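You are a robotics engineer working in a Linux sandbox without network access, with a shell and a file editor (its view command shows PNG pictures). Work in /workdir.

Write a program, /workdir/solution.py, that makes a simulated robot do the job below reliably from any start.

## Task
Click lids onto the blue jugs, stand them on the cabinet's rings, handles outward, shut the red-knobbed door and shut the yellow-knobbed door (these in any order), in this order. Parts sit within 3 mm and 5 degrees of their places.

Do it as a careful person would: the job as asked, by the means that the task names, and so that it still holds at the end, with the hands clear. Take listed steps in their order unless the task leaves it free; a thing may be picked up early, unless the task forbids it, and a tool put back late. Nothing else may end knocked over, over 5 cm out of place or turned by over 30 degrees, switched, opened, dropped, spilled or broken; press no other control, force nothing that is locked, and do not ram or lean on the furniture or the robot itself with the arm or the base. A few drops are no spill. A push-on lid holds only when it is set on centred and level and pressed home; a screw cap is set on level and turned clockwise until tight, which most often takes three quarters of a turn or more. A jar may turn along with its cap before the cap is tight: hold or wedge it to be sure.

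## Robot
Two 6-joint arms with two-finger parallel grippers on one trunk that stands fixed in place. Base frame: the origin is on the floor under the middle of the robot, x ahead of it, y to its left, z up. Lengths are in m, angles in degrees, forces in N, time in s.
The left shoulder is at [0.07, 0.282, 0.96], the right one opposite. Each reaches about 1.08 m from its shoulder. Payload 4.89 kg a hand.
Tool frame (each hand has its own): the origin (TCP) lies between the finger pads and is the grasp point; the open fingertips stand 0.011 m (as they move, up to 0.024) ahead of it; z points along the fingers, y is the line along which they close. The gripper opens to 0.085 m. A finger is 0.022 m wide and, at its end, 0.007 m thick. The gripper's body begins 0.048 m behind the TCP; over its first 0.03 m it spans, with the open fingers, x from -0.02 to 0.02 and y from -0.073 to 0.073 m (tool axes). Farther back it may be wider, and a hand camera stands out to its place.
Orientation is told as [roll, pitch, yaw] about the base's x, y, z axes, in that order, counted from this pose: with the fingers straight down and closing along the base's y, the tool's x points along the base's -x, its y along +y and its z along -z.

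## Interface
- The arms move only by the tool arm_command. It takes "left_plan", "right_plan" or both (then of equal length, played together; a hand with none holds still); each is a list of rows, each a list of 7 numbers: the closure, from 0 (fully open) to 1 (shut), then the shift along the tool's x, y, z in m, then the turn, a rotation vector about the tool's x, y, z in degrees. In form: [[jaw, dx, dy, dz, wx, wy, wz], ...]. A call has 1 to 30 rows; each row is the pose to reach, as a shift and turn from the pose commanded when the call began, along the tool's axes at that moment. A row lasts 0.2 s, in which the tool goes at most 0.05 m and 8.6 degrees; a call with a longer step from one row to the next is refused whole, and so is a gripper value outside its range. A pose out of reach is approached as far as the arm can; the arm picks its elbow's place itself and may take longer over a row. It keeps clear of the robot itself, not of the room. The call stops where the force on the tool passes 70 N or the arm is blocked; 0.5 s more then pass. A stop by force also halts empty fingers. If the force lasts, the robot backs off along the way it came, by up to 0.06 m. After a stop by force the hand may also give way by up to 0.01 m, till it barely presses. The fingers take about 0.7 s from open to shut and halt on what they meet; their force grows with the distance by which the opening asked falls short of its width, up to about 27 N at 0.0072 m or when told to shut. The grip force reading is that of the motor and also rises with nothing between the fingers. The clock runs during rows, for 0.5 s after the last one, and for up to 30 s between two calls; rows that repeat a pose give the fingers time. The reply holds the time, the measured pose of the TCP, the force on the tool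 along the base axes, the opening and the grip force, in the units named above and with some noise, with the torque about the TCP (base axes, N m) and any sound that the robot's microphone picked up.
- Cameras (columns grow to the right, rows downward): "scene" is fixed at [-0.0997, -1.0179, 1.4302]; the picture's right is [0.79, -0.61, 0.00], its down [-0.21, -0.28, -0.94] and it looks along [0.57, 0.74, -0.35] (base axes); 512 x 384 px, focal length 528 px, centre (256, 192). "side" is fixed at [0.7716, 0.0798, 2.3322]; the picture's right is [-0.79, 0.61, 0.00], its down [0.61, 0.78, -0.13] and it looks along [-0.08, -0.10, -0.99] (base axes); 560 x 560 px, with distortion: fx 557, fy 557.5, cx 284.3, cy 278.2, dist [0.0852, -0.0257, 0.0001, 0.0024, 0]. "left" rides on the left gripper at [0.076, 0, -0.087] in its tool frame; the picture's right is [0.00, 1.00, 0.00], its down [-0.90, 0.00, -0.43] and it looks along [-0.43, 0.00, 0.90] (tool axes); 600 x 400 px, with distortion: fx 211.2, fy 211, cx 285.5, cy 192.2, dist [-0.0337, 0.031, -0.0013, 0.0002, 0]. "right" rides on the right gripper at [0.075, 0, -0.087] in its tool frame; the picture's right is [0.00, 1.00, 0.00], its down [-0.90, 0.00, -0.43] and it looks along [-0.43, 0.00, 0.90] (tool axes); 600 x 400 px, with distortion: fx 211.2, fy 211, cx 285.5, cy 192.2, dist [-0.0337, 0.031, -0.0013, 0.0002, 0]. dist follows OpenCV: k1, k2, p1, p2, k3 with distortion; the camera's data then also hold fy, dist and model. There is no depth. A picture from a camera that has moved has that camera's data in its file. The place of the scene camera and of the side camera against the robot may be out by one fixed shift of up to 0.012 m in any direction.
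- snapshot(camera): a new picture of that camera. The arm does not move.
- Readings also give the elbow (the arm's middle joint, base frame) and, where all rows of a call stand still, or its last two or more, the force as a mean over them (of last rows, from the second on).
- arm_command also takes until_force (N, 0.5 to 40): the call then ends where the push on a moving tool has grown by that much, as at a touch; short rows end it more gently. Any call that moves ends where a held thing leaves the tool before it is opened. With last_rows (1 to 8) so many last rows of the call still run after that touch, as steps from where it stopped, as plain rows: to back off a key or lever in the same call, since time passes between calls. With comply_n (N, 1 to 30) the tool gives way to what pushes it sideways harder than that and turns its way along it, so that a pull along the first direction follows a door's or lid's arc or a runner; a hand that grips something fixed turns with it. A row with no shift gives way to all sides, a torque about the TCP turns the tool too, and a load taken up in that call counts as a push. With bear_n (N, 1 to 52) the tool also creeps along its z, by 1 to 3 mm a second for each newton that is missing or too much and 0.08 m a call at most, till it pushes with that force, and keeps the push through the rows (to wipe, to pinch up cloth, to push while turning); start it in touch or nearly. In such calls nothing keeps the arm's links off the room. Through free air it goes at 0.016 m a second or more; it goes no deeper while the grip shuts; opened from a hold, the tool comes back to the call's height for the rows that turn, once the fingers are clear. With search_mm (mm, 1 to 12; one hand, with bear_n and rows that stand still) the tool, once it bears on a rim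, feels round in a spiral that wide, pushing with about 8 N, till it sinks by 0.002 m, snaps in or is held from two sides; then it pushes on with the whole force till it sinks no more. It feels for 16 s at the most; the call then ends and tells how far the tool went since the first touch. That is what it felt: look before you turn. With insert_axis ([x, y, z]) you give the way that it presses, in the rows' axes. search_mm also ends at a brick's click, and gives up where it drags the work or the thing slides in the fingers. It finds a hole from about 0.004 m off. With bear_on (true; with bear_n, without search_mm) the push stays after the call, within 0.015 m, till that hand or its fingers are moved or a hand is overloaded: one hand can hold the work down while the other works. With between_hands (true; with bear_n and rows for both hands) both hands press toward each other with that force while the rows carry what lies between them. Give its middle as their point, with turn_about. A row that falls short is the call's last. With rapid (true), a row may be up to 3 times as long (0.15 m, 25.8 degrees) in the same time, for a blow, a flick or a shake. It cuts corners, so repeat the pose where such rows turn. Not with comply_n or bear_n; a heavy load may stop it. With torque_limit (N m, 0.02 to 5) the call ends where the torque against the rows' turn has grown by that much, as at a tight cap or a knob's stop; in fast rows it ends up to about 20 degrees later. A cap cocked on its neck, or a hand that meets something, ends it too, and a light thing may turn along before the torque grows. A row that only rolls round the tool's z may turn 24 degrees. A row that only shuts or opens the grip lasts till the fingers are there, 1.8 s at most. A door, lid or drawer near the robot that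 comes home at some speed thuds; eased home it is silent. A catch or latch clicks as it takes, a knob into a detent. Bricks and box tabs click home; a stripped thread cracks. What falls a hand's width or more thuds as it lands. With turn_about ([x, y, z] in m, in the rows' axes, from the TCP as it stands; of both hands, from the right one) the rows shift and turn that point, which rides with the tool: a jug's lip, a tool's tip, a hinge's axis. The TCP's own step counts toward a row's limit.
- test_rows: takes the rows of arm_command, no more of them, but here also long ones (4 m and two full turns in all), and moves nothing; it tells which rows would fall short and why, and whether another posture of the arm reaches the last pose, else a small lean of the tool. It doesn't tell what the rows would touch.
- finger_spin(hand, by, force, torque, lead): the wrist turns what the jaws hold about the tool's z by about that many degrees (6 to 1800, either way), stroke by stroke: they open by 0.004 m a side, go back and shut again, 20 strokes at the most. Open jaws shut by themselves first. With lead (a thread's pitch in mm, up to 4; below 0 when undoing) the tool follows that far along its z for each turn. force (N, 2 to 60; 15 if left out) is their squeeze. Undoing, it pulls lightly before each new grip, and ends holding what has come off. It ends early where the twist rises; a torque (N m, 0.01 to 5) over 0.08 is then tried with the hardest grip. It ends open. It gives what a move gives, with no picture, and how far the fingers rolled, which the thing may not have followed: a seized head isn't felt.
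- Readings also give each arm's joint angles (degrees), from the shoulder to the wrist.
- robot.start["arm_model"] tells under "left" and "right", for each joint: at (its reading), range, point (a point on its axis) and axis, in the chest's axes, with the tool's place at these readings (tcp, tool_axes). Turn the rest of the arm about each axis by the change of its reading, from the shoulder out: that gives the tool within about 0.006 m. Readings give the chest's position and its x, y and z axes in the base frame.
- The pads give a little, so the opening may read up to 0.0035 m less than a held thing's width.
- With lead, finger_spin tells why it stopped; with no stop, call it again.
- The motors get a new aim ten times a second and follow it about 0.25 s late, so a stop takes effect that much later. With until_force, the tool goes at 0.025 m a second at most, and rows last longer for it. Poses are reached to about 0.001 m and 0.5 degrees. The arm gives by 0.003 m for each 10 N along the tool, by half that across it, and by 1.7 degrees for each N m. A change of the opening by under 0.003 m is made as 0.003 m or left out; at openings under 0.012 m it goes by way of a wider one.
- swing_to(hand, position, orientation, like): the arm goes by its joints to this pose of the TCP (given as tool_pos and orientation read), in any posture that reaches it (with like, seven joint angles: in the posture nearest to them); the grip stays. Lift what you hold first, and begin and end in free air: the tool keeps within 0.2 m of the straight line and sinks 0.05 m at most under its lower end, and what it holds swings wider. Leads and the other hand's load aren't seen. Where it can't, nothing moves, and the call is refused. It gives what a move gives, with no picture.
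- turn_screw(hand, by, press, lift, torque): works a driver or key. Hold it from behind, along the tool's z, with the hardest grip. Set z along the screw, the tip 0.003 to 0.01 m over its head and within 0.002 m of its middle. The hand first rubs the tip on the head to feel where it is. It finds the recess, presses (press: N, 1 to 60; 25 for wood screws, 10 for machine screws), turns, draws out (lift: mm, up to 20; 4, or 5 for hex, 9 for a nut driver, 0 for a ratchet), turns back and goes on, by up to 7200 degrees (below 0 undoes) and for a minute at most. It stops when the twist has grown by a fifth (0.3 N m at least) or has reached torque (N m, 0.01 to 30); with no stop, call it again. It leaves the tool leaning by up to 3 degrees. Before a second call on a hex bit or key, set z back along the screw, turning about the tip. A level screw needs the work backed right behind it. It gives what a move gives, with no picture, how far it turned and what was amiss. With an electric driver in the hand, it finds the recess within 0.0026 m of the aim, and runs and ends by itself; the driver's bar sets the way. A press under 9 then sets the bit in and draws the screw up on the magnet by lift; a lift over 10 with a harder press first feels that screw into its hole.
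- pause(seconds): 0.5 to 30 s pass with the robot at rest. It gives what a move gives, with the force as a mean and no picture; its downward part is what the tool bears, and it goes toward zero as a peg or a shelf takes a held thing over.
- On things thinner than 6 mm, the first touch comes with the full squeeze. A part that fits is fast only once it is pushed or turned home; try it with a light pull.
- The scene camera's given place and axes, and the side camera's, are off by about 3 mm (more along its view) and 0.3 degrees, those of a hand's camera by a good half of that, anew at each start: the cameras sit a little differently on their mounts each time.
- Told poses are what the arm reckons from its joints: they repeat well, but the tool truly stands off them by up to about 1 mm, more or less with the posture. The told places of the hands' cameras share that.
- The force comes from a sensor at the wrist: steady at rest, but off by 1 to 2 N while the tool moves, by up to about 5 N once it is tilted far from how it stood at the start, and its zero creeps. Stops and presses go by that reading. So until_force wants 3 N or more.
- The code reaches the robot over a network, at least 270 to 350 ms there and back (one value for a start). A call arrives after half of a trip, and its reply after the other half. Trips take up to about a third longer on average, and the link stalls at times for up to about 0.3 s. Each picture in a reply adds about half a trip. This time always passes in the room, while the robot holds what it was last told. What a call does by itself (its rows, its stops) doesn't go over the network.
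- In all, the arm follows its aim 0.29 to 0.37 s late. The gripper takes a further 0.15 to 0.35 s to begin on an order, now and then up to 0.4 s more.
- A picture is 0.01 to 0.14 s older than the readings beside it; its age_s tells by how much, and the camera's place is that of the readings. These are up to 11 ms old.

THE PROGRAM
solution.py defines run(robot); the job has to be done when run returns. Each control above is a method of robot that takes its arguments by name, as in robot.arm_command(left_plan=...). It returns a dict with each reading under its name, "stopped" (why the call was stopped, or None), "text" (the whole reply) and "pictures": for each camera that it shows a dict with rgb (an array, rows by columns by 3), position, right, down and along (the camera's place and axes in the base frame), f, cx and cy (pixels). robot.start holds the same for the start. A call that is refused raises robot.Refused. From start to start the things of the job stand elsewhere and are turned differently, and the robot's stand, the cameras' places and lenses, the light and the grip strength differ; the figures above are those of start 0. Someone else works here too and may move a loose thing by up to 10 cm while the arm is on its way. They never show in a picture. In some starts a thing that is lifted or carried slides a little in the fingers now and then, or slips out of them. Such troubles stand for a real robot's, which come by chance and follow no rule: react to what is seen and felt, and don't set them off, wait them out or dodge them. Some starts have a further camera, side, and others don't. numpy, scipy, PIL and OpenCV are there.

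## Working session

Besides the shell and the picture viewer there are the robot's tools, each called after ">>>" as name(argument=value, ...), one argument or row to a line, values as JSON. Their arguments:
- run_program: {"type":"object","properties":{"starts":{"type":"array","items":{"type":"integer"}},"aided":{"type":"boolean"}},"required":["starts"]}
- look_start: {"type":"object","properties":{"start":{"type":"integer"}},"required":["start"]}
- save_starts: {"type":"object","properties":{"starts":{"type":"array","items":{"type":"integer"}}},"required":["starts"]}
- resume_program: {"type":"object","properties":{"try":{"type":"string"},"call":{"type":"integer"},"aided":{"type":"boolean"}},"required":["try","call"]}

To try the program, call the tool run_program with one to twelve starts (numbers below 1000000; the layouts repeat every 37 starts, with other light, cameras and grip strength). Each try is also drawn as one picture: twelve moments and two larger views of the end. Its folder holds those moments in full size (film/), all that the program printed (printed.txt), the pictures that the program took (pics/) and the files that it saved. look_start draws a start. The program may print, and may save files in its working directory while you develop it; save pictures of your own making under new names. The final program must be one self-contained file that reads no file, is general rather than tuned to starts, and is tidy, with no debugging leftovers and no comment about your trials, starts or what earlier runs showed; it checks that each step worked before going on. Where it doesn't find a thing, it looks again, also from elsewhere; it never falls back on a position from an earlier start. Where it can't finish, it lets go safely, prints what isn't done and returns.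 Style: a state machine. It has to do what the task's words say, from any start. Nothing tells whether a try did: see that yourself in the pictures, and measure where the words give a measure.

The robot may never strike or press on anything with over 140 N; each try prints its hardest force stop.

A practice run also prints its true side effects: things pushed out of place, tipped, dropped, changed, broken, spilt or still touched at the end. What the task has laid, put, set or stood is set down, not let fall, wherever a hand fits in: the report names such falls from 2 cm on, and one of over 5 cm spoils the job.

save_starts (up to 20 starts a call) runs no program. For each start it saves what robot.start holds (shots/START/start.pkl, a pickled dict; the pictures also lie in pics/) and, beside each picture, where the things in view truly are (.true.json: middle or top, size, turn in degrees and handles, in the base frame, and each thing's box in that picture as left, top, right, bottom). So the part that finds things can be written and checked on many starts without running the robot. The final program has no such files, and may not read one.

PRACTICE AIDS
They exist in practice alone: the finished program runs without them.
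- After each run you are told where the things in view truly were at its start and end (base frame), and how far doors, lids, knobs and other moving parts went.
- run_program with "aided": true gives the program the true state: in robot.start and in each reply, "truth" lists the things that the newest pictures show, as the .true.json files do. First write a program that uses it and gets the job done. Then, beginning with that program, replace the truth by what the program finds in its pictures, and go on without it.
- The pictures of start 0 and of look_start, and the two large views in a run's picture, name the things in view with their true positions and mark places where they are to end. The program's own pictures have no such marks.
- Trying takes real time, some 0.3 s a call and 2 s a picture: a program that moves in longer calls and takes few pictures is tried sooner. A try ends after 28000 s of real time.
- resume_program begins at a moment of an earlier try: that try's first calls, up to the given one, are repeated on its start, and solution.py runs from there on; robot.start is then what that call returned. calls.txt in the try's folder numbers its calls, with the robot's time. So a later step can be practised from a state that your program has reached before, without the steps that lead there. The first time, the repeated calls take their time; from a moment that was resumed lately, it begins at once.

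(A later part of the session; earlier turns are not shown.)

```bash
cd /workdir/dev; ls; wc -l p*.py devlog.py; cat p7_job.py
```

```text
aided1.py
base.py
cam.py
collect.py
common.py
dev.sh
devlog.py
exp1.py
exp2.py
exp3.py
exp4.py
exp5.py
exp6.py
lib.py
m_scene.png
m_side.png
mk.sh
o1.txt
o2.txt
offplan.py
p1_geometry.py
p2_world.py
p3_plans.py
p4_hands.py
p5_vision.py
p6_things.py
p7_job.py
pics.py
q.py
q10.py
q11.py
q12.py
q2.py
q3.py
q4.py
q5.py
q6.py
q7.py
q8.py
q9.py
rlib.py
show.py
summ.py
t.png
t1.png
truth.py
view.py
vlib.py
zoom.py
   162 p1_geometry.py
   423 p2_world.py
   387 p3_plans.py
   115 p4_hands.py
   258 p5_vision.py
   242 p6_things.py
   406 p7_job.py
    11 pics.py
    91 devlog.py
  2095 total


# ------------------------------------------------------------------------------- the state machine


class Job:
    """Each state is a method that returns the next state; any Trouble leads to recover."""

    JUGS = len(RING_SPOTS)
    MOST_TROUBLES = 16
    MOST_MOVES = 36
    SEEN = 0.33  # the least support of a fit that counts as seeing the thing
    GONE = 0.25
    AJAR = 6.0
    AREAS = ((0.08, -0.11), (0.30, 0.05), (0.45, -0.05), (0.6, 0.03))
    SEAT_OFFSETS = np.r_[np.zeros((1, 3)), circle(0.0016, 0.0, 6)[[0, 3, 1, 4, 2, 5]]]

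    def __init__(self, robot):
        readings = dict(robot.start)
        chest = shift(*readings['chest position'])
        chest[:3, :3] = np.transpose(readings['chest axes'])
        self.hands = [Hand(robot, side, readings, chest) for side in ('left', 'right')]
        self.scene = Scene()
        self.planner = Planner(self.scene, self.hands, trunk_solids(chest, [hand.kinematics for hand in self.hands]))
        self.move = None
        self.calibrated = False
        self.shut = set()
        self.tries = Counter()

    def run(self):
        state = self.find_cabinet
        while state is not None:
            try:
                state = state()
            except Trouble as trouble:
                print(f'{state.__name__}: {trouble}')
                self.tries['trouble'] += 1
                state = self.recover if self.tries['trouble'] < self.MOST_TROUBLES else self.finish

    # ----- steps that several states share

    def reach(self, hand, goal):
        """Parks the other hand and takes this one to the goal; False if there is no way to it."""
        for other in self.hands:
            if other is not hand and gap(other.pose, other.park)[0] > 0.01:
                if not other.follow(self.planner.route(other, other.park)):
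                    raise Trouble(f'the {other.side} arm has no way out')
        return hand.follow(self.planner.route(hand, goal))

    def travel(self, hand, goal):
        if not self.reach(hand, goal):
            raise Trouble(f'there is no way for the {hand.side} arm')

    def look(self, hand):
        """A new view, in which the things that are not being handled have to be where they were."""
        view = hand.look()
        handled = () if self.move is None else (self.move.thing, self.move.onto)
        arms = [solid for other in self.hands if other is not hand for solid in other.kinematics.solids(other.pose)]
        for thing in self.scene.jugs + self.scene.lids:
            if thing not in handled and np.linalg.norm(thing.middle - view.camera[:3, 3]) < 0.5:
                found = fit_resting([view], thing, self.scene.screens((thing,)) + arms, NEAR)
                if found.count > 50 and found.support < self.GONE:
                    thing.missed = True
                    raise Trouble(f'a {type(thing).__name__.lower()} nearby has left its place')
        return view

    def look_from(self, hand, poses):
        """The view from the first of the poses that the hand gets to, in a list; empty if it gets to none."""
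        return [self.look(hand)] if any(self.reach(hand, pose) for pose in poses[:4]) else []

    def locate(self, thing, views):
        """Measures where a resting thing is; the newest view has to show it."""
        screens = self.scene.screens((thing,))
        before, thing.pose = thing.pose, fit_again(views, thing, screens).pose
        if fit_resting(views[-1:], thing, screens, NARROW).support < self.SEEN:
            thing.pose, thing.missed = before, True
            raise Trouble(f'a {type(thing).__name__.lower()} is not where it was')

    def read_doors(self, views):
        for colour in DOOR_SIDE:
            angle = door_angle(views, self.scene, colour)
            if angle is not None and (angle > self.AJAR or colour not in self.shut):
                self.scene.doors[colour] = angle
                self.shut.discard(colour)

    def check_hold(self):
        """Measures how the load lies in the fingers; returns the view."""
        hand, thing = self.move.hand, self.move.thing
        if hand.width < self.move.grasp.width - 0.006:
            raise Trouble('the fingers are empty')
        view = self.look(hand)
        found = fit_held(view, thing, self.scene.screens((thing,)))
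        if found.support < self.SEEN:
            raise Trouble('the load is not seen in the fingers')
        thing.pose, hand.held = found.pose, inverse(hand.pose) @ found.pose
        return view

    def true_grasp(self):
        return replace(self.move.grasp, tool=inverse(self.move.hand.held))

    def lower(self, pose):
        """Lets the load down toward a pose until it is borne; returns how far above the pose that is."""
        hand = self.move.hand
        hand.go(hand.holding(shift(z=0.012) @ pose), 0.08, tolerance=0.0006)
        hand.feel(hand.holding(shift(z=-0.007) @ pose), 3.5, 0.0012)
        return hand.load.pose[2, 3] - pose[2, 3]

    def let_go(self):
        """Opens the fingers and draws the hand back."""
        hand = self.move.hand
        hand.load = None
        hand.grip(self.move.grasp.opening)
        hand.go(hand.aim @ shift(z=-Planner.WAY_IN), 0.1)

    def on_ring(self, jug):
        """Whether a jug is to be left as it stands: squarely on a ring, or near it after many tries."""
        off = inverse(self.scene.nearest_ring(jug)) @ jug.pose
        distance, angle = np.hypot(*off[:2, 3]), abs(heading_of(off[:3, 0]))
        if distance < 0.004 and angle < 4.5:
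            return True
        if jug.failures['ring'] < 3 or distance > 0.012 or angle > 15.0:
            return False
        print(f'A jug seems to stand {1000 * distance:.0f} mm and {angle:.0f} degrees off its place.')
        return True

    # ----- states

    def find_cabinet(self):
        for heading, lean in ((-15.0, 28.0), (15.0, 20.0), (-45.0, 20.0), (-15.0, 40.0)):
            views = []
            for hand in self.hands:
                hand.grip(0.0)
                views += self.look_from(hand, [hand_pose((0.52, 0.24 * hand.outward, 1.2), heading * hand.outward, lean)])
            self.scene.cabinet = find_cabinet(views) if views else None
            if self.scene.cabinet is not None:
                self.read_doors(views)
                return self.survey
        return self.finish

    def survey(self):
        """Looks over the table from above, from further sides as long as a jug or a lid is missing."""
        scene, views = self.scene, []
        remembered = scene.jugs + scene.lids
        scene.jugs, scene.lids, scene.surveyed = [], [], False
        rings = np.concatenate([apply(scene.ring(index), circle(0.045, 0.0, 6)) for index in range(self.JUGS)])
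        inward = heading_of(scene.cabinet[:3, 1])
        for swing, tilt, spread in ((0.0, 34.0, 1.0), (60.0, 20.0, 1.15), (-60.0, 45.0, 0.85)):
            for hand in self.hands:
                hand.grip(0.0)
                sights = [] if self.calibrated else [(rings, 0.47, 64.0, inward), (rings, 0.42, 34.0, 70.0),
                                                     (rings, 0.42, 34.0, -70.0)]
                for x, y in self.AREAS:
                    area = np.r_[circle(0.07, 0.02, 6), circle(0.07, 0.1, 6)] + (-hand.outward * spread * x, y, 0.0)
                    sights.append((apply(scene.cabinet, area), 0.43, tilt, inward + swing))
                for sight in sights:
                    views += self.look_from(hand, self.planner.viewpoints(hand, *sight))
            if not self.calibrated:
                self.calibrated = calibrate(views, scene, self.hands).support > self.SEEN
            self.read_doors(views)
            take_stock(views, scene, remembered)
            if len(scene.jugs) >= self.JUGS and len(scene.lids) >= sum(not jug.clicked for jug in scene.jugs):
                break
        scene.surveyed = True
        return self.choose

    def choose(self):
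        if sum(jug.placed for jug in self.scene.jugs) == self.JUGS:
            return self.inspect
        self.tries['move'] += 1
        self.move = self.planner.next_move() if self.tries['move'] <= self.MOST_MOVES else None
        if self.move is not None:
            return self.approach
        self.tries['stuck'] += 1
        if self.tries['stuck'] > 2:
            return self.finish
        raise Trouble('no move is left that would help')

    def approach(self):
        """Finds the thing anew, from above and then from where the fingers start in."""
        hand, thing, grasp = self.move.hand, self.move.thing, self.move.grasp
        back = grasp.tool @ shift(z=-Planner.WAY_IN)
        hand.grip(grasp.opening)
        views = self.look_from(hand, self.planner.viewpoints(
            hand, thing.middle + circle(0.045, 0.0, 8), 0.27, 14.0, near=thing.pose @ back, without=(thing,)))
        if views:
            self.locate(thing, views)
        self.travel(hand, thing.pose @ back)
        self.locate(thing, views + [self.look(hand)])
        hand.go(thing.pose @ back, 0.1)
        return self.take

    def take(self):
        hand, thing, grasp = self.move.hand, self.move.thing, self.move.grasp
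        expected = thing.pose
        if hand.feel(expected @ grasp.tool, 6.0) > 0.008:
            raise Trouble('the fingers met something on their way in')
        self.locate(thing, [self.look(hand)])
        if gap(thing.pose, expected)[0] > 0.006:
            raise Trouble('the thing has moved from between the fingers')
        thing.pose = expected
        hand.grip(0.0)
        if grasp.kind == 'tab' and hand.width > (TAB_WIDTH + TAB_LENGTH) / 2:
            self.let_go()
            thing.turn_tab(90.0)
            return self.choose
        if abs(hand.width - grasp.width) > 0.006:
            raise Trouble('the fingers did not close on the thing')
        hand.load, hand.held = thing, inverse(hand.pose) @ expected
        thing.left.append(expected)
        for pose in self.planner.way_out(expected):
            hand.go(hand.holding(pose), 0.07)
        self.check_hold()
        return self.carry

    def carry(self):
        hand, thing, target, onto = self.move.hand, self.move.thing, self.move.target, self.move.onto
        self.travel(hand, hand.holding(self.planner.way_out(target)[-1]))
        self.check_hold()
        if self.planner.prices(hand, thing, [self.true_grasp()], target, (onto,))[0, 0] == np.inf:
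            raise Trouble('the load has swung too far in the fingers')
        if onto is not None:
            self.tries['seat'] = 0
            return self.seat_lid
        return self.shelve if self.scene.inside(target[:3, 3]) else self.set_down

    def set_down(self):
        hand, thing = self.move.hand, self.move.thing
        self.lower(self.move.target)
        self.let_go()
        thing.pose = self.move.target
        self.locate(thing, [self.look(hand)])
        return self.choose

    def seat_lid(self):
        """Finds the jug's mouth past the lid and lets the lid down into it, a little aside where it meets the rim."""
        hand, jug, heading = self.move.hand, self.move.onto, heading_of(self.move.target[:3, 0])
        self.tries['seat'] += 1
        if self.tries['seat'] > 3:
            jug.failures[hand, 'seat'] += 1
            raise Trouble('the lid does not go onto the jug')

        def over_seat(height, aside=(0.0, 0.0, 0.0)):
            return hand.holding(standing(*jug.pose[:3, 3] + (LID_SEAT + height) * Z, heading) @ shift(*aside))

        mouth_points = apply(jug.pose, circle(JUG_RIM_RADIUS, JUG_HEIGHT, 16))
        views = self.look_from(hand, self.planner.past_load(self.check_hold(), mouth_points))
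        if views:
            self.locate(jug, views)
        self.travel(hand, over_seat(Planner.SEAT_LIFT))
        self.locate(jug, views + [self.check_hold()])
        if not self.scene.steady(jug):
            raise Trouble('the jug stands too near an edge')
        for aside in self.SEAT_OFFSETS:
            hand.go(over_seat(0.026, aside), 0.05, tolerance=0.0007)
            if hand.feel(over_seat(-0.004, aside), 4.0, 0.0015) < 0.015:
                return self.press_lid
        hand.go(over_seat(Planner.SEAT_LIFT), 0.06)
        return self.seat_lid

    def press_lid(self):
        """Presses the lid home; without a snap, a lift tells whether it holds."""
        hand, lid, jug = self.move.hand, self.move.thing, self.move.onto
        snapped = hand.press_down('snap', 36.0)
        seated = hand.aim
        lidded = replace(jug, tab=wrap(heading_of(lid.pose[:3, 0]) - heading_of(jug.pose[:3, 0])))
        if not snapped:
            hand.go(shift(z=Planner.SEAT_LIFT) @ seated, 0.06)
            views, screens = [self.look(hand)], self.scene.screens((jug,))
            lifted = replace(lidded, pose=shift(z=Planner.SEAT_LIFT) @ jug.pose)
            if fit_resting(views, jug, screens).support > fit_resting(views, lifted, screens).support:
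                return self.seat_lid
            hand.feel(seated, 4.0, 0.002)
        jug.tab, jug.clicked = lidded.tab, True
        self.scene.lids.remove(lid)
        self.let_go()
        self.locate(jug, [self.look(hand)])
        return self.choose

    def shelve(self):
        """Takes the jug into the cabinet and stands it on its ring as the camera sees that."""
        hand, jug, ring = self.move.hand, self.move.thing, self.move.target
        raised = self.planner.way_out(ring)[0]
        hand.go(hand.holding(self.planner.way_out(ring)[-1]), 0.08)
        if hand.feel(hand.holding(raised), 6.0) > 0.008:
            raise Trouble('the jug met something on its way into the cabinet')
        height = 0.0
        for _ in range(3):
            hand.go(hand.holding(raised), 0.06)
            before = jug.pose
            view = self.check_hold()
            ring = ring_as_seen(view, self.scene, self.move.target)
            if gap(jug.pose, before)[0] < 0.0015:
                # It has not slipped, so the height of its touch tells where on the camera's ray its foot is.
                ray = apply(jug.pose, JUG_FOOT_RADIUS * X) - view.camera[:3, 3]
                hand.held = inverse(hand.pose) @ shift(*-height * ray / ray[2]) @ jug.pose
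            height = self.lower(ring)
            if abs(height) < 0.0012:
                break
        self.let_go()
        jug.pose = ring
        self.locate(jug, [self.look(hand)])
        jug.failures['ring'] += 1
        jug.placed = self.on_ring(jug)
        return self.choose

    def inspect(self):
        """Makes sure from above, before the doors are shut, that every jug stands on its ring."""
        scene, views = self.scene, []
        self.move = None
        tops = np.concatenate([apply(jug.pose, [(r, 0.0, JUG_HEIGHT) for r in (-0.04, 0.08)]) for jug in scene.jugs])
        for hand in self.hands:
            hand.grip(0.0)
            views += self.look_from(hand, self.planner.viewpoints(hand, tops, 0.28, 0.0, without=scene.jugs))
        for jug in scene.jugs if views else ():
            self.locate(jug, views)
            jug.placed = self.on_ring(jug)
        return self.shut_door if all(jug.placed for jug in scene.jugs) else self.choose

    def shut_door(self):
        """Eases the next door shut with the fingertips, until they feel it home."""
        scene = self.scene
        colour = next((colour for colour in DOOR_SIDE if colour not in self.shut), None)
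        if colour is None:
            return self.finish
        for hand, poses in self.planner.door_sweeps(colour)[:6]:
            hand.grip(0.0)
            if self.reach(hand, shift(z=0.06) @ poses[0]):
                break
        else:
            raise Trouble(f'the {colour}-knobbed door is out of reach')
        if hand.feel(poses[0], 5.0) > 0.008:
            raise Trouble(f'the fingers met something beside the {colour}-knobbed door')
        outward = scene.door_frame(colour, 0.0)[:3, 1]
        if not hand.send(poses[1:], until_force=12.0):
            hand.feel(shift(*-0.014 * outward) @ poses[-1], 5.0, 0.0015)
        fingers = finger_spheres(0.0)
        ajar = clearance_of(apply(hand.pose[None], fingers[:, :3]), fingers[:, 3], scene.door_solids(colour, 0.0))[0]
        hand.go(shift(*0.02 * outward) @ hand.aim, 0.06)
        hand.go(shift(z=0.06) @ hand.aim, 0.1)
        if ajar > 0.004:
            raise Trouble(f'the {colour}-knobbed door did not go home')
        scene.doors[colour] = 0.0
        knob = apply(scene.door_frame(colour), KNOB) + circle(0.02, 0.0, 4)
        self.shut.add(colour)
        self.read_doors(self.look_from(hand, self.planner.viewpoints(
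            hand, knob, 0.27, 28.0, heading_of(scene.cabinet[:3, 1]), hand.aim, (colour,))))
        if colour not in self.shut:
            raise Trouble(f'the {colour}-knobbed door has come open again')
        return self.shut_door

    def free_hands(self):
        """Sets down what a hand still holds and takes both hands out of the work."""
        for hand in self.hands:
            if hand.load is not None and hand.width > self.move.grasp.width - 0.006:
                self.back_off(hand)
                refuge = self.planner.refuge(hand, self.true_grasp())
                if refuge is None:
                    hand.feel(shift(z=-0.3) @ hand.aim, 4.0)
                else:
                    *inner, outer = self.planner.way_out(refuge.target)
                    self.travel(hand, hand.holding(outer))
                    for pose in inner:
                        hand.feel(hand.holding(pose), 6.0)
                    self.lower(refuge.target)
                self.let_go()
            hand.load = None
            if self.move is not None and self.move.hand is hand:
                hand.grip(self.move.grasp.opening)
            self.back_off(hand)
        self.travel(self.hands[0], self.hands[0].park)

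    def back_off(self, hand):
        for _ in range(4):
            pose = self.planner.way_back(hand)
            if pose is None:
                break
            hand.feel(pose, 10.0)

    def recover(self):
        if self.scene.cabinet is None:
            return self.find_cabinet
        if self.move is not None:
            self.move.thing.failures[self.move.hand, self.move.grasp.kind] += 1
        self.free_hands()
        self.move = None
        return self.survey

    def finish(self):
        """Leaves the hands empty and clear, and tells what is not done."""
        try:
            if self.scene.cabinet is not None:
                self.free_hands()
        except Trouble as trouble:
            print(f'the hands are not clear: {trouble}')
        jugs = self.scene.jugs
        for count, what in ((sum(jug.clicked for jug in jugs), 'without a lid'),
                            (sum(jug.placed for jug in jugs), 'not on a ring')):
            if count < self.JUGS:
                print(f'Not done: {self.JUGS - count} of {self.JUGS} jugs {what}.')
        for colour in DOOR_SIDE:
            if colour not in self.shut:
                print(f'Not done: the {colour}-knobbed door is not shut.')


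def run(robot):
    Job(robot).run()
```

```bash
cd /workdir/dev; cat p1_geometry.py p2_world.py
```

```text
"""Clicks lids onto the blue jugs, stands them on the cabinet's rings with the handles outward
and shuts both doors.

A state machine (Job) drives the work. Things are found by fitting their known shapes to the
pictures of the hand cameras; every move is planned against a model of the scene.
Poses are 4 x 4 matrices in the base frame; lengths are in m, angles in degrees.
"""
import itertools
from collections import Counter
from dataclasses import dataclass, field, replace

import cv2
import numpy as np
from scipy import ndimage
from scipy.spatial.transform import Rotation

# ---------------------------------------------------------------------------- shapes of the things

# Jug frame: origin in the middle of the foot, z up the axis, x toward the handle.
JUG_HEIGHT = 0.147
JUG_FOOT_RADIUS = 0.0355
JUG_RIM_RADIUS = 0.0454
# The ways it lies: its middle's height, its axis' rise and its handle's turn from straight down.
LYING_WAYS = {'left': (0.0405, 3.8, 66.0), 'right': (0.0405, 3.8, -66.0), 'on handle': (0.083, 10.0, 0.0)}
HANDLE_WIDTH = 0.023
HANDLE_THICKNESS = 0.009
# Along the handle: the distance from the axis, the height, the thickness and the width.
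HANDLE = np.array([[0.0460, 0.1386, 0.0092, 0.0239], [0.0720, 0.1353, 0.0100, 0.0226],
                   [0.0788, 0.1280, 0.0094, 0.0224], [0.0810, 0.1200, 0.0090, 0.0222],
                   [0.0815, 0.1000, 0.0086, 0.0205], [0.0813, 0.0818, 0.0082, 0.0189],
                   [0.0784, 0.0603, 0.0068, 0.0162], [0.0764, 0.0463, 0.0061, 0.0134]])

# Lid frame: origin in the middle of the plug's end, z up, x along the tab.
LID_RADIUS = 0.0446
LID_PLUG_RADIUS = 0.0425
LID_FLANGE = 0.025
LID_HEIGHT = 0.046
LID_SEAT = 0.128
TAB_LENGTH = 0.032
TAB_WIDTH = 0.012

# Cabinet frame: origin on the board midway between the hinges, x to the right, y into the cabinet.
CABINET_HALF_WIDTH = 0.1835
CABINET_DEPTH = 0.157
CABINET_HEIGHT = 0.255
CABINET_WALL = 0.0115
CABINET_FLOOR = 0.0095
RING_RADIUS = 0.041
RING_SPOTS = np.array([[-0.1125, 0.095], [0.0, 0.095], [0.1125, 0.095]])
DOOR_WIDTH = 0.183
DOOR_THICKNESS = 0.013
DOOR_STOP = 120.0
DOOR_SIDE = {'red': -1, 'yellow': 1}
KNOB = (0.1676, 0.0276, 0.150)
KNOB_RADIUS = 0.012
BOARD_X, BOARD_Y, BOARD_THICKNESS = 0.43, (-0.186, 0.174), 0.012
TABLE_EDGE = -0.21

X, Y, Z = np.eye(3)

# ---------------------------------------------------------------------------------------- poses


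def shift(x=0.0, y=0.0, z=0.0):
    pose = np.eye(4)
    pose[:3, 3] = x, y, z
    return pose


def turn(axis, degrees):
    pose = np.eye(4)
    pose[:3, :3] = Rotation.from_rotvec(np.multiply(axis, degrees), degrees=True).as_matrix()
    return pose


def nudge(values):
    """The pose given by a shift (m) and a rotation vector (rad)."""
    pose = shift(*values[:3])
    pose[:3, :3] = Rotation.from_rotvec(values[3:]).as_matrix()
    return pose


inverse = np.linalg.inv
FINGERS_DOWN = np.diag([-1.0, 1.0, -1.0, 1.0])


def hand_pose(point, heading=0.0, lean=0.0, roll=0.0):
    """The tool at a point, its fingers leaning from straight down toward a heading."""
    return shift(*point) @ turn(Z, heading) @ turn(Y, -lean) @ FINGERS_DOWN @ turn(Z, roll)


def apply(pose, points):
    return np.asarray(points, float) @ np.swapaxes(pose[..., :3, :3], -1, -2) + (
        pose[..., None, :3, 3] if pose.ndim > 2 else pose[:3, 3])


def unit(vectors):
    return vectors / np.maximum(np.linalg.norm(vectors, axis=-1, keepdims=True), 1e-12)


def wrap(degrees):
    return (degrees + 180.0) % 360.0 - 180.0


def heading_of(vector):
    return np.degrees(np.arctan2(vector[1], vector[0]))


def tilt_of(pose):
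    return np.degrees(np.arccos(np.clip(pose[2, 2], -1.0, 1.0)))


def gap(a, b):
    """The distance and the angle between two poses."""
    cosine = (np.sum(a[..., :3, :3] * b[..., :3, :3], axis=(-1, -2)) - 1.0) / 2.0
    return (np.linalg.norm(a[..., :3, 3] - b[..., :3, 3], axis=-1),
            np.degrees(np.arccos(np.clip(cosine, -1.0, 1.0))))


def along(a, b, parts):
    """The poses at these parts of the straight way from a to b."""
    parts = np.asarray(parts)[:, None]
    swing = Rotation.from_matrix(a[:3, :3].T @ b[:3, :3]).as_rotvec()
    poses = np.tile(np.eye(4), (len(parts), 1, 1))
    poses[:, :3, :3] = a[:3, :3] @ Rotation.from_rotvec(parts * swing).as_matrix()
    poses[:, :3, 3] = a[:3, 3] + parts * (b[:3, 3] - a[:3, 3])
    return poses


def between(a, b, step, step_angle):
    """Evenly spaced poses on the straight way from a to b, without a and with b."""
    distance, angle = gap(a, b)
    count = int(max(1, np.ceil(distance / step), np.ceil(angle / step_angle)))
    return along(a, b, np.arange(1, count + 1) / count)


def circle(radius, height, count=48):
    angle = np.arange(count) * 2.0 * np.pi / count
    return np.stack([radius * np.cos(angle), radius * np.sin(angle), np.full(count, height)], 1)


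def beads(a, b, radius, count):
    """A row of spheres (x, y, z, radius) from a to b."""
    return np.c_[np.linspace(a, b, count), np.full(count, radius)]


def moved(pose, spheres):
    return np.c_[apply(pose, spheres[:, :3]), spheres[:, 3]]


def jug_radius(height):
    return np.interp(height, [0.0, 0.12, JUG_HEIGHT], [JUG_FOOT_RADIUS, 0.043, JUG_RIM_RADIUS])


def standing(x, y, z, heading):
    return shift(x, y, z) @ turn(Z, heading)


def lying(x, y, z, heading, way):
    """A jug on its side on a top at height z, its middle over x, y and its mouth toward the heading."""
    height, rise, roll = LYING_WAYS[way]
    return standing(x, y, z + height, heading) @ turn(Y, 90.0 - rise) @ standing(0.0, 0.0, -JUG_HEIGHT / 2, roll)
# ------------------------------------------------------------------------------ the scene's model


@dataclass(eq=False)
class Solid:
    """A box with half sizes, grown by a radius in its own x and y."""
    pose: np.ndarray
    half: tuple
    radius: float = 0.0
    support: bool = False

    def distance(self, points):
        pose = self.pose.astype(np.float32)
        out = np.abs((points - pose[:3, 3]) @ pose[:3, :3]) - np.float32(self.half)
        x, y, z = out[..., 0], out[..., 1], out[..., 2]
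        flat = (np.hypot(np.maximum(x, 0), np.maximum(y, 0))
                + np.minimum(np.maximum(x, y), 0) - np.float32(self.radius))
        return np.hypot(np.maximum(flat, 0), np.maximum(z, 0)) + np.minimum(np.maximum(flat, z), 0)


def box(frame, x, y, z, support=False):
    low, high = np.sort(np.array([x, y, z], float), axis=1).T
    return Solid(frame @ shift(*(low + high) / 2), tuple((high - low) / 2), 0.0, support)


def drum(frame, radius, low, high):
    return Solid(frame @ shift(z=(low + high) / 2), (0.0, 0.0, (high - low) / 2), radius)


def rod(a, b, radius):
    frame = shift(*a)
    frame[:3, :3] = Rotation.align_vectors([b - a], [Z])[0].as_matrix()
    return drum(frame, radius, -radius, np.linalg.norm(b - a) + radius)


@dataclass(eq=False)
class Lid:
    pose: np.ndarray
    failures: Counter = field(default_factory=Counter)  # by hand and kind of grasp
    left: list = field(default_factory=list)  # the poses that it was taken from
    missed: bool = False  # a close look did not find it at its pose

    @property
    def middle(self):
        return apply(self.pose, [0.0, 0.0, LID_FLANGE])

    def turn_tab(self, degrees):
        self.pose = self.pose @ turn(Z, degrees)

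    def solids(self):
        return [drum(self.pose, LID_RADIUS, 0.0, 0.029),
                box(self.pose, (-TAB_LENGTH / 2, TAB_LENGTH / 2), (-TAB_WIDTH / 2, TAB_WIDTH / 2),
                    (0.029, LID_HEIGHT))]

    def spheres(self):
        return np.c_[np.r_[circle(0.032, 0.012, 12), [[0.0, 0.0, 0.012]]], np.full(13, 0.0125)]


@dataclass(eq=False)
class Jug:
    pose: np.ndarray
    tab: float = None  # the turn of its lid's tab from the handle; None without a lid
    clicked: bool = False
    placed: bool = False
    failures: Counter = field(default_factory=Counter)
    left: list = field(default_factory=list)
    missed: bool = False

    @property
    def upright(self):
        return tilt_of(self.pose) < 30.0

    @property
    def lidded(self):
        return self.tab is not None

    @property
    def middle(self):
        return apply(self.pose, [0.0, 0.0, JUG_HEIGHT / 2])

    def turn_tab(self, degrees):
        self.tab += degrees

    def seat(self):
        """The pose of its lid in its own frame."""
        return standing(0.0, 0.0, LID_SEAT, self.tab or 0.0)

    def solids(self):
        half = HANDLE_WIDTH / 2
        parts = [drum(self.pose, jug_radius(0.07), 0.0, 0.07),
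                 drum(self.pose, JUG_RIM_RADIUS + 0.001, 0.07, JUG_HEIGHT),
                 box(self.pose, (0.04, 0.084), (-half, half), (0.13, 0.145)),
                 box(self.pose, (0.072, 0.087), (-half, half), (0.045, 0.13))]
        return parts + (Lid(self.pose @ self.seat()).solids() if self.lidded else [])

    def spheres(self):
        parts = [[[0.0, 0.0, h, jug_radius(h)] for h in (0.037, 0.06, 0.083, 0.104)],
                 np.c_[circle(0.024, 0.012, 8), np.full(8, 0.012)],
                 np.c_[circle(0.032, 0.136, 10), np.full(10, 0.015)],
                 [[r, 0.0, h, 0.011] for r, h in HANDLE[1:, :2]]]
        if self.lidded:
            parts.append([[0.0, 0.0, LID_SEAT + 0.03, 0.02]])
        return np.concatenate(parts)


@dataclass
class Scene:
    cabinet: np.ndarray = None
    doors: dict = field(default_factory=lambda: dict.fromkeys(DOOR_SIDE, DOOR_STOP))
    jugs: list = field(default_factory=list)
    lids: list = field(default_factory=list)
    surveyed: bool = True

    def local(self, points):
        return apply(inverse(self.cabinet), points)

    def door_frame(self, colour, angle=None):
        """Origin at the hinge's foot, x along the door, y out of its outer face (mirrored for one door)."""
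        side = DOOR_SIDE[colour]
        angle = self.doors[colour] if angle is None else angle
        return (self.cabinet @ shift(side * CABINET_HALF_WIDTH) @ turn(Z, side * angle)
                @ np.diag([-side, -1.0, 1.0, 1.0]))

    def door_solids(self, colour, angle=None):
        frame = self.door_frame(colour, angle)
        along, out, up = KNOB
        return [box(frame, (0.0, DOOR_WIDTH), (0.0, DOOR_THICKNESS), (0.0, CABINET_HEIGHT)),
                box(frame, (along - 0.013, along + 0.013), (0.0, out + 0.008), (up - 0.013, up + 0.013))]

    def ring(self, index):
        """The pose of a jug that stands on a ring with its handle outward."""
        return self.cabinet @ standing(*RING_SPOTS[index], CABINET_FLOOR, -90.0)

    def nearest_ring(self, jug):
        return min(map(self.ring, range(len(RING_SPOTS))), key=lambda ring: gap(ring, jug.pose)[0])

    def free_rings(self, jug):
        """The numbers of the rings that no other jug stands on."""
        return [index for index in range(len(RING_SPOTS))
                if all(gap(self.ring(index), other.pose)[0] > 0.05 for other in self.jugs if other is not jug)]

    def inside(self, points):
        x, y, _ = np.moveaxis(self.local(points), -1, 0)
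        return (abs(x) < CABINET_HALF_WIDTH) & (0.0 < y) & (y < CABINET_DEPTH)

    def top_under(self, points, radius=0.0):
        """The height of what a thing with a foot of that radius stands on at each point."""
        x, y, _ = np.moveaxis(self.local(points), -1, 0)
        on_board = (abs(x) < BOARD_X + radius) & (BOARD_Y[0] - radius < y) & (y < BOARD_Y[1] + radius)
        return self.cabinet[2, 3] + self.inside(points) * CABINET_FLOOR - ~on_board * BOARD_THICKNESS

    def rests(self, thing):
        """Whether a thing's pose has it down on a top."""
        spheres = moved(thing.pose, thing.spheres())
        return (spheres[:, 2] - spheres[:, 3] - self.top_under(spheres[:, :3])).min() < 0.008

    def steady(self, jug):
        """Whether a jug stands well away from the board's edge, so that it can be pressed on."""
        tops = self.top_under(apply(jug.pose, circle(0.02, 0.0, 8)))
        return jug.upright and tilt_of(jug.pose) < 3.0 and np.ptp(tops) == 0.0

    def walls(self):
        frame, wide, inner = self.cabinet, CABINET_HALF_WIDTH, CABINET_HALF_WIDTH - CABINET_WALL
        depth, height = (0.0, CABINET_DEPTH), (0.0, CABINET_HEIGHT)
        return [box(frame, (-wide, -inner), depth, height), box(frame, (inner, wide), depth, height),
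                box(frame, (-wide, wide), (CABINET_DEPTH - 0.008, CABINET_DEPTH), height)]

    def screens(self, without=()):
        """What may hide a thing from a camera."""
        rail = box(self.cabinet, (-CABINET_HALF_WIDTH, CABINET_HALF_WIDTH), (0.0, CABINET_WALL),
                   (CABINET_HEIGHT - 0.013, CABINET_HEIGHT))
        doors = [self.door_solids(colour)[0] for colour in DOOR_SIDE if colour not in without]
        things = [solid for thing in self.jugs + self.lids if thing not in without for solid in thing.solids()[:2]]
        return self.walls() + [rail] + doors + things

    def furniture(self):
        """The cabinet, what it stands on, and the parts of the room that the arms keep out of."""
        frame, wide, table = self.cabinet, CABINET_HALF_WIDTH, -BOARD_THICKNESS
        return self.walls() + [
            box(frame, (-wide, wide), (0.0, CABINET_DEPTH), (CABINET_HEIGHT - 0.013, CABINET_HEIGHT)),
            box(frame, (-wide, wide), (0.0, CABINET_DEPTH), (-0.1, CABINET_FLOOR), support=True),
            box(frame, (-BOARD_X, BOARD_X), BOARD_Y, (-0.1, 0.0), support=True),
            box(frame, (-BOARD_X, BOARD_X), (BOARD_Y[1] - 0.01, BOARD_Y[1]), (0.0, 0.012), support=True),
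            box(frame, (-1.5, 1.5), (TABLE_EDGE, 1.0), (-0.7, table), support=True),
            box(frame, (-0.45, 1.5), (0.27, 1.0), (table, 0.22)),
            box(frame, (-1.5, -0.45), (0.29, 1.0), (table, 0.03)),
            box(frame, (0.60, 1.5), (-1.5, TABLE_EDGE), (-0.7, 1.5))]

    def solids(self, without=()):
        if self.cabinet is None:
            return [box(np.eye(4), (0.3, 2.0), (-2.0, 2.0), (0.0, 1.02))]
        solids = self.furniture()
        if not self.surveyed:
            solids.append(box(self.cabinet, (-1.0, 1.0), (TABLE_EDGE, 0.3), (0.0, LID_SEAT + LID_HEIGHT)))
        for colour in DOOR_SIDE:
            if colour not in without:
                solids += self.door_solids(colour)
        for thing in self.jugs + self.lids:
            if thing not in without:
                solids += thing.solids()
        return solids


def clearance_of(points, radii, solids):
    """For each set of spheres, the least distance to the solids (cut off at 0.06 m)."""
    points, radii = points.astype(np.float32), radii.astype(np.float32)
    least = np.full(len(points), 0.06, np.float32)
    if not points.size:
        return least
    middle = (points.min(axis=1) + points.max(axis=1)) / 2
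    extent = (np.linalg.norm(points - middle[:, None], axis=2) + radii).max(axis=1)
    for solid in solids:
        near = np.flatnonzero(solid.distance(middle) - extent < least)
        if near.size:
            least[near] = np.minimum(least[near], (solid.distance(points[near]) - radii).min(axis=1))
    return least


# ------------------------------------------------------------------------------ the robot's model

FULL_OPENING = 0.085


def tip_reach(opening):
    """How far the fingertips stand ahead of the TCP."""
    return np.sqrt(0.0571 ** 2 - (opening / 2 - 0.005) ** 2) - 0.0325


def finger_spheres(opening):
    half, tip = opening / 2, tip_reach(opening)
    elbow = np.interp(opening, [0.0, 0.045, FULL_OPENING], [0.056, 0.061, 0.063]), tip - 0.096
    knuckle = half + 0.024, tip - 0.052
    one = np.concatenate([
        [[x, half + 0.0055, tip - back, 0.0058] for x in (-0.0055, 0.0055) for back in (0.005, 0.017, 0.03)],
        [[0.0, half + 0.012, tip - 0.042, 0.012]],
        *[beads((x, *knuckle), (x, *elbow), 0.009, 4) for x in (-0.009, 0.009)]])
    return np.r_[one, one * [1, -1, 1, 1]]


HAND_SPHERES = np.concatenate([
    beads((0, -0.02, -0.07), (0, 0.02, -0.07), 0.024, 3),
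    beads((0, 0, -0.105), (0, 0, -0.205), 0.042, 5),
    beads((0.083, 0, -0.101), (0.05, 0, -0.118), 0.02, 2),
    [[-0.043, y, z, 0.017] for y in (-0.01, 0.01) for z in (-0.096, -0.112)]])


class Kinematics:
    """Closed-form inverse kinematics of one arm, with the elbow up and the wrist not flipped."""

    def __init__(self, model, chest):
        points = apply(chest, model['point'])
        across = unit(chest[:3, :3] @ model['axis'][1])
        self.sign = np.sign(model['axis'][0][2])
        self.base = points[0]

        def flat(vector):
            return np.linalg.norm(vector - (vector @ across) * across)

        tcp, fingers = apply(chest, model['tcp']), chest[:3, :3] @ model['tool_axes'][2]
        link = unit(chest[:3, :3] @ model['axis'][5])
        self.upper, self.fore = flat(points[3] - points[1]), flat(points[4] - points[3])
        self.link = abs((tcp - points[4]) @ link)
        self.tool = (tcp - points[5]) @ fingers
        self.offset = (points[5] - self.base) @ across
        self.limits = np.delete(np.array(model['range']), 2, axis=0) + [6.0, -6.0]
        self.limits[2, 0] = 14.0
        self.limits[4] = 22.0, 158.0

    def solve(self, poses):
        """Joint angles, whether they are allowed, and the arm's corner points for each pose."""
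        fingers = poses[:, :3, 2]
        wrist = poses[:, :3, 3] - self.tool * fingers - self.base
        out = np.hypot(wrist[:, 0], wrist[:, 1])
        swing = np.arctan2(wrist[:, 1], wrist[:, 0]) - np.arcsin(np.clip(self.offset / out, -1, 1))
        ahead = np.stack([np.cos(swing), np.sin(swing), 0 * swing], 1)
        across = np.cross(Z, ahead)
        link = unit(np.cross(fingers, across))
        joint = wrist - self.link * link
        reach, height = np.sum(joint * ahead, 1), joint[:, 2]
        cosine = (reach ** 2 + height ** 2 - self.upper ** 2 - self.fore ** 2) / (2 * self.upper * self.fore)
        elbow = np.arccos(np.clip(cosine, -1, 1))
        shoulder = np.arctan2(reach, height) - np.arctan2(self.fore * np.sin(elbow),
                                                          self.upper + self.fore * np.cos(elbow))

        def about(axis, a, b):
            return np.arctan2(np.sum(np.cross(a, b) * axis, 1), np.sum(a * b, 1))

        angles = np.degrees(np.stack([
            self.sign * swing, shoulder, elbow,
            shoulder + elbow - np.arctan2(np.sum(link * ahead, 1), link[:, 2]) + np.pi / 2,
            np.pi / 2 - self.sign * about(link, np.cross(across, link), fingers),
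            self.sign * about(fingers, -link, poses[:, :3, 0])], 1))
        angles[:, 3] = wrap(angles[:, 3] - 100.0) + 100.0
        allowed = np.all((angles > self.limits[:, 0]) & (angles < self.limits[:, 1]), 1) & (out > 0.19)
        bend = self.upper * (np.sin(shoulder)[:, None] * ahead + np.cos(shoulder)[:, None] * Z)
        inward = self.offset * across
        corners = self.base + np.stack([inward, bend + inward, bend, joint - 1.1 * inward,
                                        joint - 0.02 * link, wrist + 0.02 * link], 1)
        return angles, allowed, corners

    @staticmethod
    def spheres(corners):
        """The middles and radii of spheres round the upper arm, the forearm and the wrist."""
        rows = [(0, 1, 0.062, 6), (2, 3, 0.052, 8), (3, 4, 0.048, 4), (4, 5, 0.048, 4)]
        points = [np.linspace(corners[:, a], corners[:, b], count, axis=1) for a, b, _, count in rows]
        return np.concatenate(points, 1), np.concatenate([np.full(n, r) for _, _, r, n in rows])

    def solids(self, pose):
        corners = self.solve(pose[None])[2][0]
        return [rod(corners[a], corners[a + 1], 0.065) for a in range(5)] + [
            drum(pose, 0.1, -self.tool - 0.06, 0.03)]


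def trunk_solids(chest, arms):
    return [box(chest, (-0.1, 0.155), (-0.55, 0.55), (-0.22, -0.155)), drum(chest, 0.07, -1.0, 1.0)] + [
        drum(shift(*arm.base), 0.075, -0.17, 0.08) for arm in arms]


class Space:
    """Where one arm, with its fingers' opening and its load, can go among solids."""

    MARGIN = 0.022

    def __init__(self, kinematics, solids, trunk, opening, load=None):
        self.kinematics, self.solids, self.trunk = kinematics, solids, trunk
        self.fingers = finger_spheres(opening)
        self.load = np.zeros((0, 4)) if load is None else load

    def clearance(self, poses, touching=False):
        """The room left at each pose, -1 where it is out of reach. With touching, the load and
        the fingers may come down to what supports things."""
        _, allowed, corners = self.kinematics.solve(poses)
        room = np.full(len(poses), -1.0)
        poses, corners = poses[allowed], corners[allowed]
        arm, arm_radii = self.kinematics.spheres(corners)
        solids = self.solids + self.trunk
        upright = [solid for solid in solids if not solid.support]
        hand = apply(poses, HAND_SPHERES[:, :3])
        load = apply(poses, self.load[:, :3])
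        parts = [clearance_of(arm[:, 1:6], arm_radii[1:6], self.solids),
                 clearance_of(arm[:, 6:], arm_radii[6:], solids),
                 clearance_of(hand, HAND_SPHERES[:, 3], solids),
                 clearance_of(apply(poses, self.fingers[:, :3]), self.fingers[:, 3],
                              upright if touching else solids),
                 clearance_of(load, self.load[:, 3], upright if touching else solids)]
        ends = np.concatenate([hand, load[:, :4]], 1)
        radii = np.r_[HAND_SPHERES[:, 3], self.load[:4, 3]]
        own = np.linalg.norm(ends[:, :, None] - arm[:, None, :13], axis=3) - radii[:, None] - arm_radii[:13]
        room[allowed] = np.min(parts + [own.min(axis=(1, 2), initial=1.0)], axis=0)
        return room

    def line_room(self, a, b, touching=False):
        """The poses on the straight way from a to b and the room at each; -1 where a joint would jump."""
        poses = np.concatenate([a[None], between(a, b, 0.012, 3.0)])
        angles, allowed, _ = self.kinematics.solve(poses)
        if not allowed[1:].all() or np.abs(np.diff(angles, axis=0)).max() > 15.0:
            return poses, np.full(len(poses), -1.0)
        return poses, self.clearance(poses, touching)

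    def route(self, start, goal, turn_weight=0.002):
        """Way points to the goal, with two corners at most and room to spare; None if there are none."""
        ends = np.array([start, goal])
        end_room = self.clearance(ends)
        if end_room[1] < 0.0:
            return None

        def free(a, b):
            poses, room = self.line_room(a, b)
            distance, angle = gap(poses[:, None], ends[None])
            needed = (end_room - 0.002 + 0.1 * (distance + 0.001 * angle)).min(axis=1)
            return bool(np.all(room[1:] >= np.clip(needed[1:], -0.01, self.MARGIN)))

        def length(a, b):
            distance, angle = gap(a, b)
            return np.hypot(distance, turn_weight * angle)

        if free(start, goal):
            return [goal]
        nodes = self.corners(start, goal)
        first, last = length(nodes, start), length(nodes, goal)
        cost = first[:, None] + length(nodes[:, None], nodes[None]) + last[None] + 0.05
        cost[np.diag_indices(len(nodes))] -= 0.05
        cost[gap(nodes[:, None], nodes[None])[1] > 170.0] = np.inf
        leaves, arrives = {}, {}
        for _ in range(1500):
            i, j = np.unravel_index(np.argmin(cost), cost.shape) if cost.size else (None, None)
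            if i is None or not np.isfinite(cost[i, j]):
                break
            if i not in leaves:
                leaves[i] = free(start, nodes[i])
            if leaves[i] and j not in arrives:
                arrives[j] = free(nodes[j], goal)
            if not leaves[i]:
                cost[i] = np.inf
            elif not arrives[j]:
                cost[:, j] = np.inf
            elif i == j or free(nodes[i], nodes[j]):
                return [nodes[i], goal] if i == j else [nodes[i], nodes[j], goal]
            else:
                cost[i, j] = np.inf
        return None

    def corners(self, start, goal, count=260):
        """Free poses to route through; they keep the load as level as it is at one of the ends."""
        rng = np.random.default_rng(0)
        nodes = []
        for end in (start, goal):
            inward = unit((self.kinematics.base - end[:3, 3]) * [1, 1, 0])
            for up, back in itertools.product((0.0, 0.05, 0.1, 0.16, 0.23, 0.3), (0.0, 0.08, 0.16)):
                nodes += [shift(*(up * Z + back * inward)) @ end, shift(z=up) @ end @ shift(z=-back - 0.05)]
        low = np.minimum(start[:3, 3], goal[:3, 3]) - [0.25, 0.25, 0.0]
        high = np.maximum(start[:3, 3], goal[:3, 3]) + [0.12, 0.2, 0.3]
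        for _ in range(4 * count):
            end = (start, goal)[rng.integers(2)]
            if not len(self.load) and rng.random() < 0.3:
                end = FINGERS_DOWN
            node = turn(Z, rng.choice([0.0, rng.normal(0.0, 40.0), rng.uniform(-180.0, 180.0)])) @ end
            node[:3, 3] = rng.uniform(low, high)
            nodes.append(node)
        nodes = np.array(nodes)
        return nodes[self.clearance(nodes) > self.MARGIN][:count]
```

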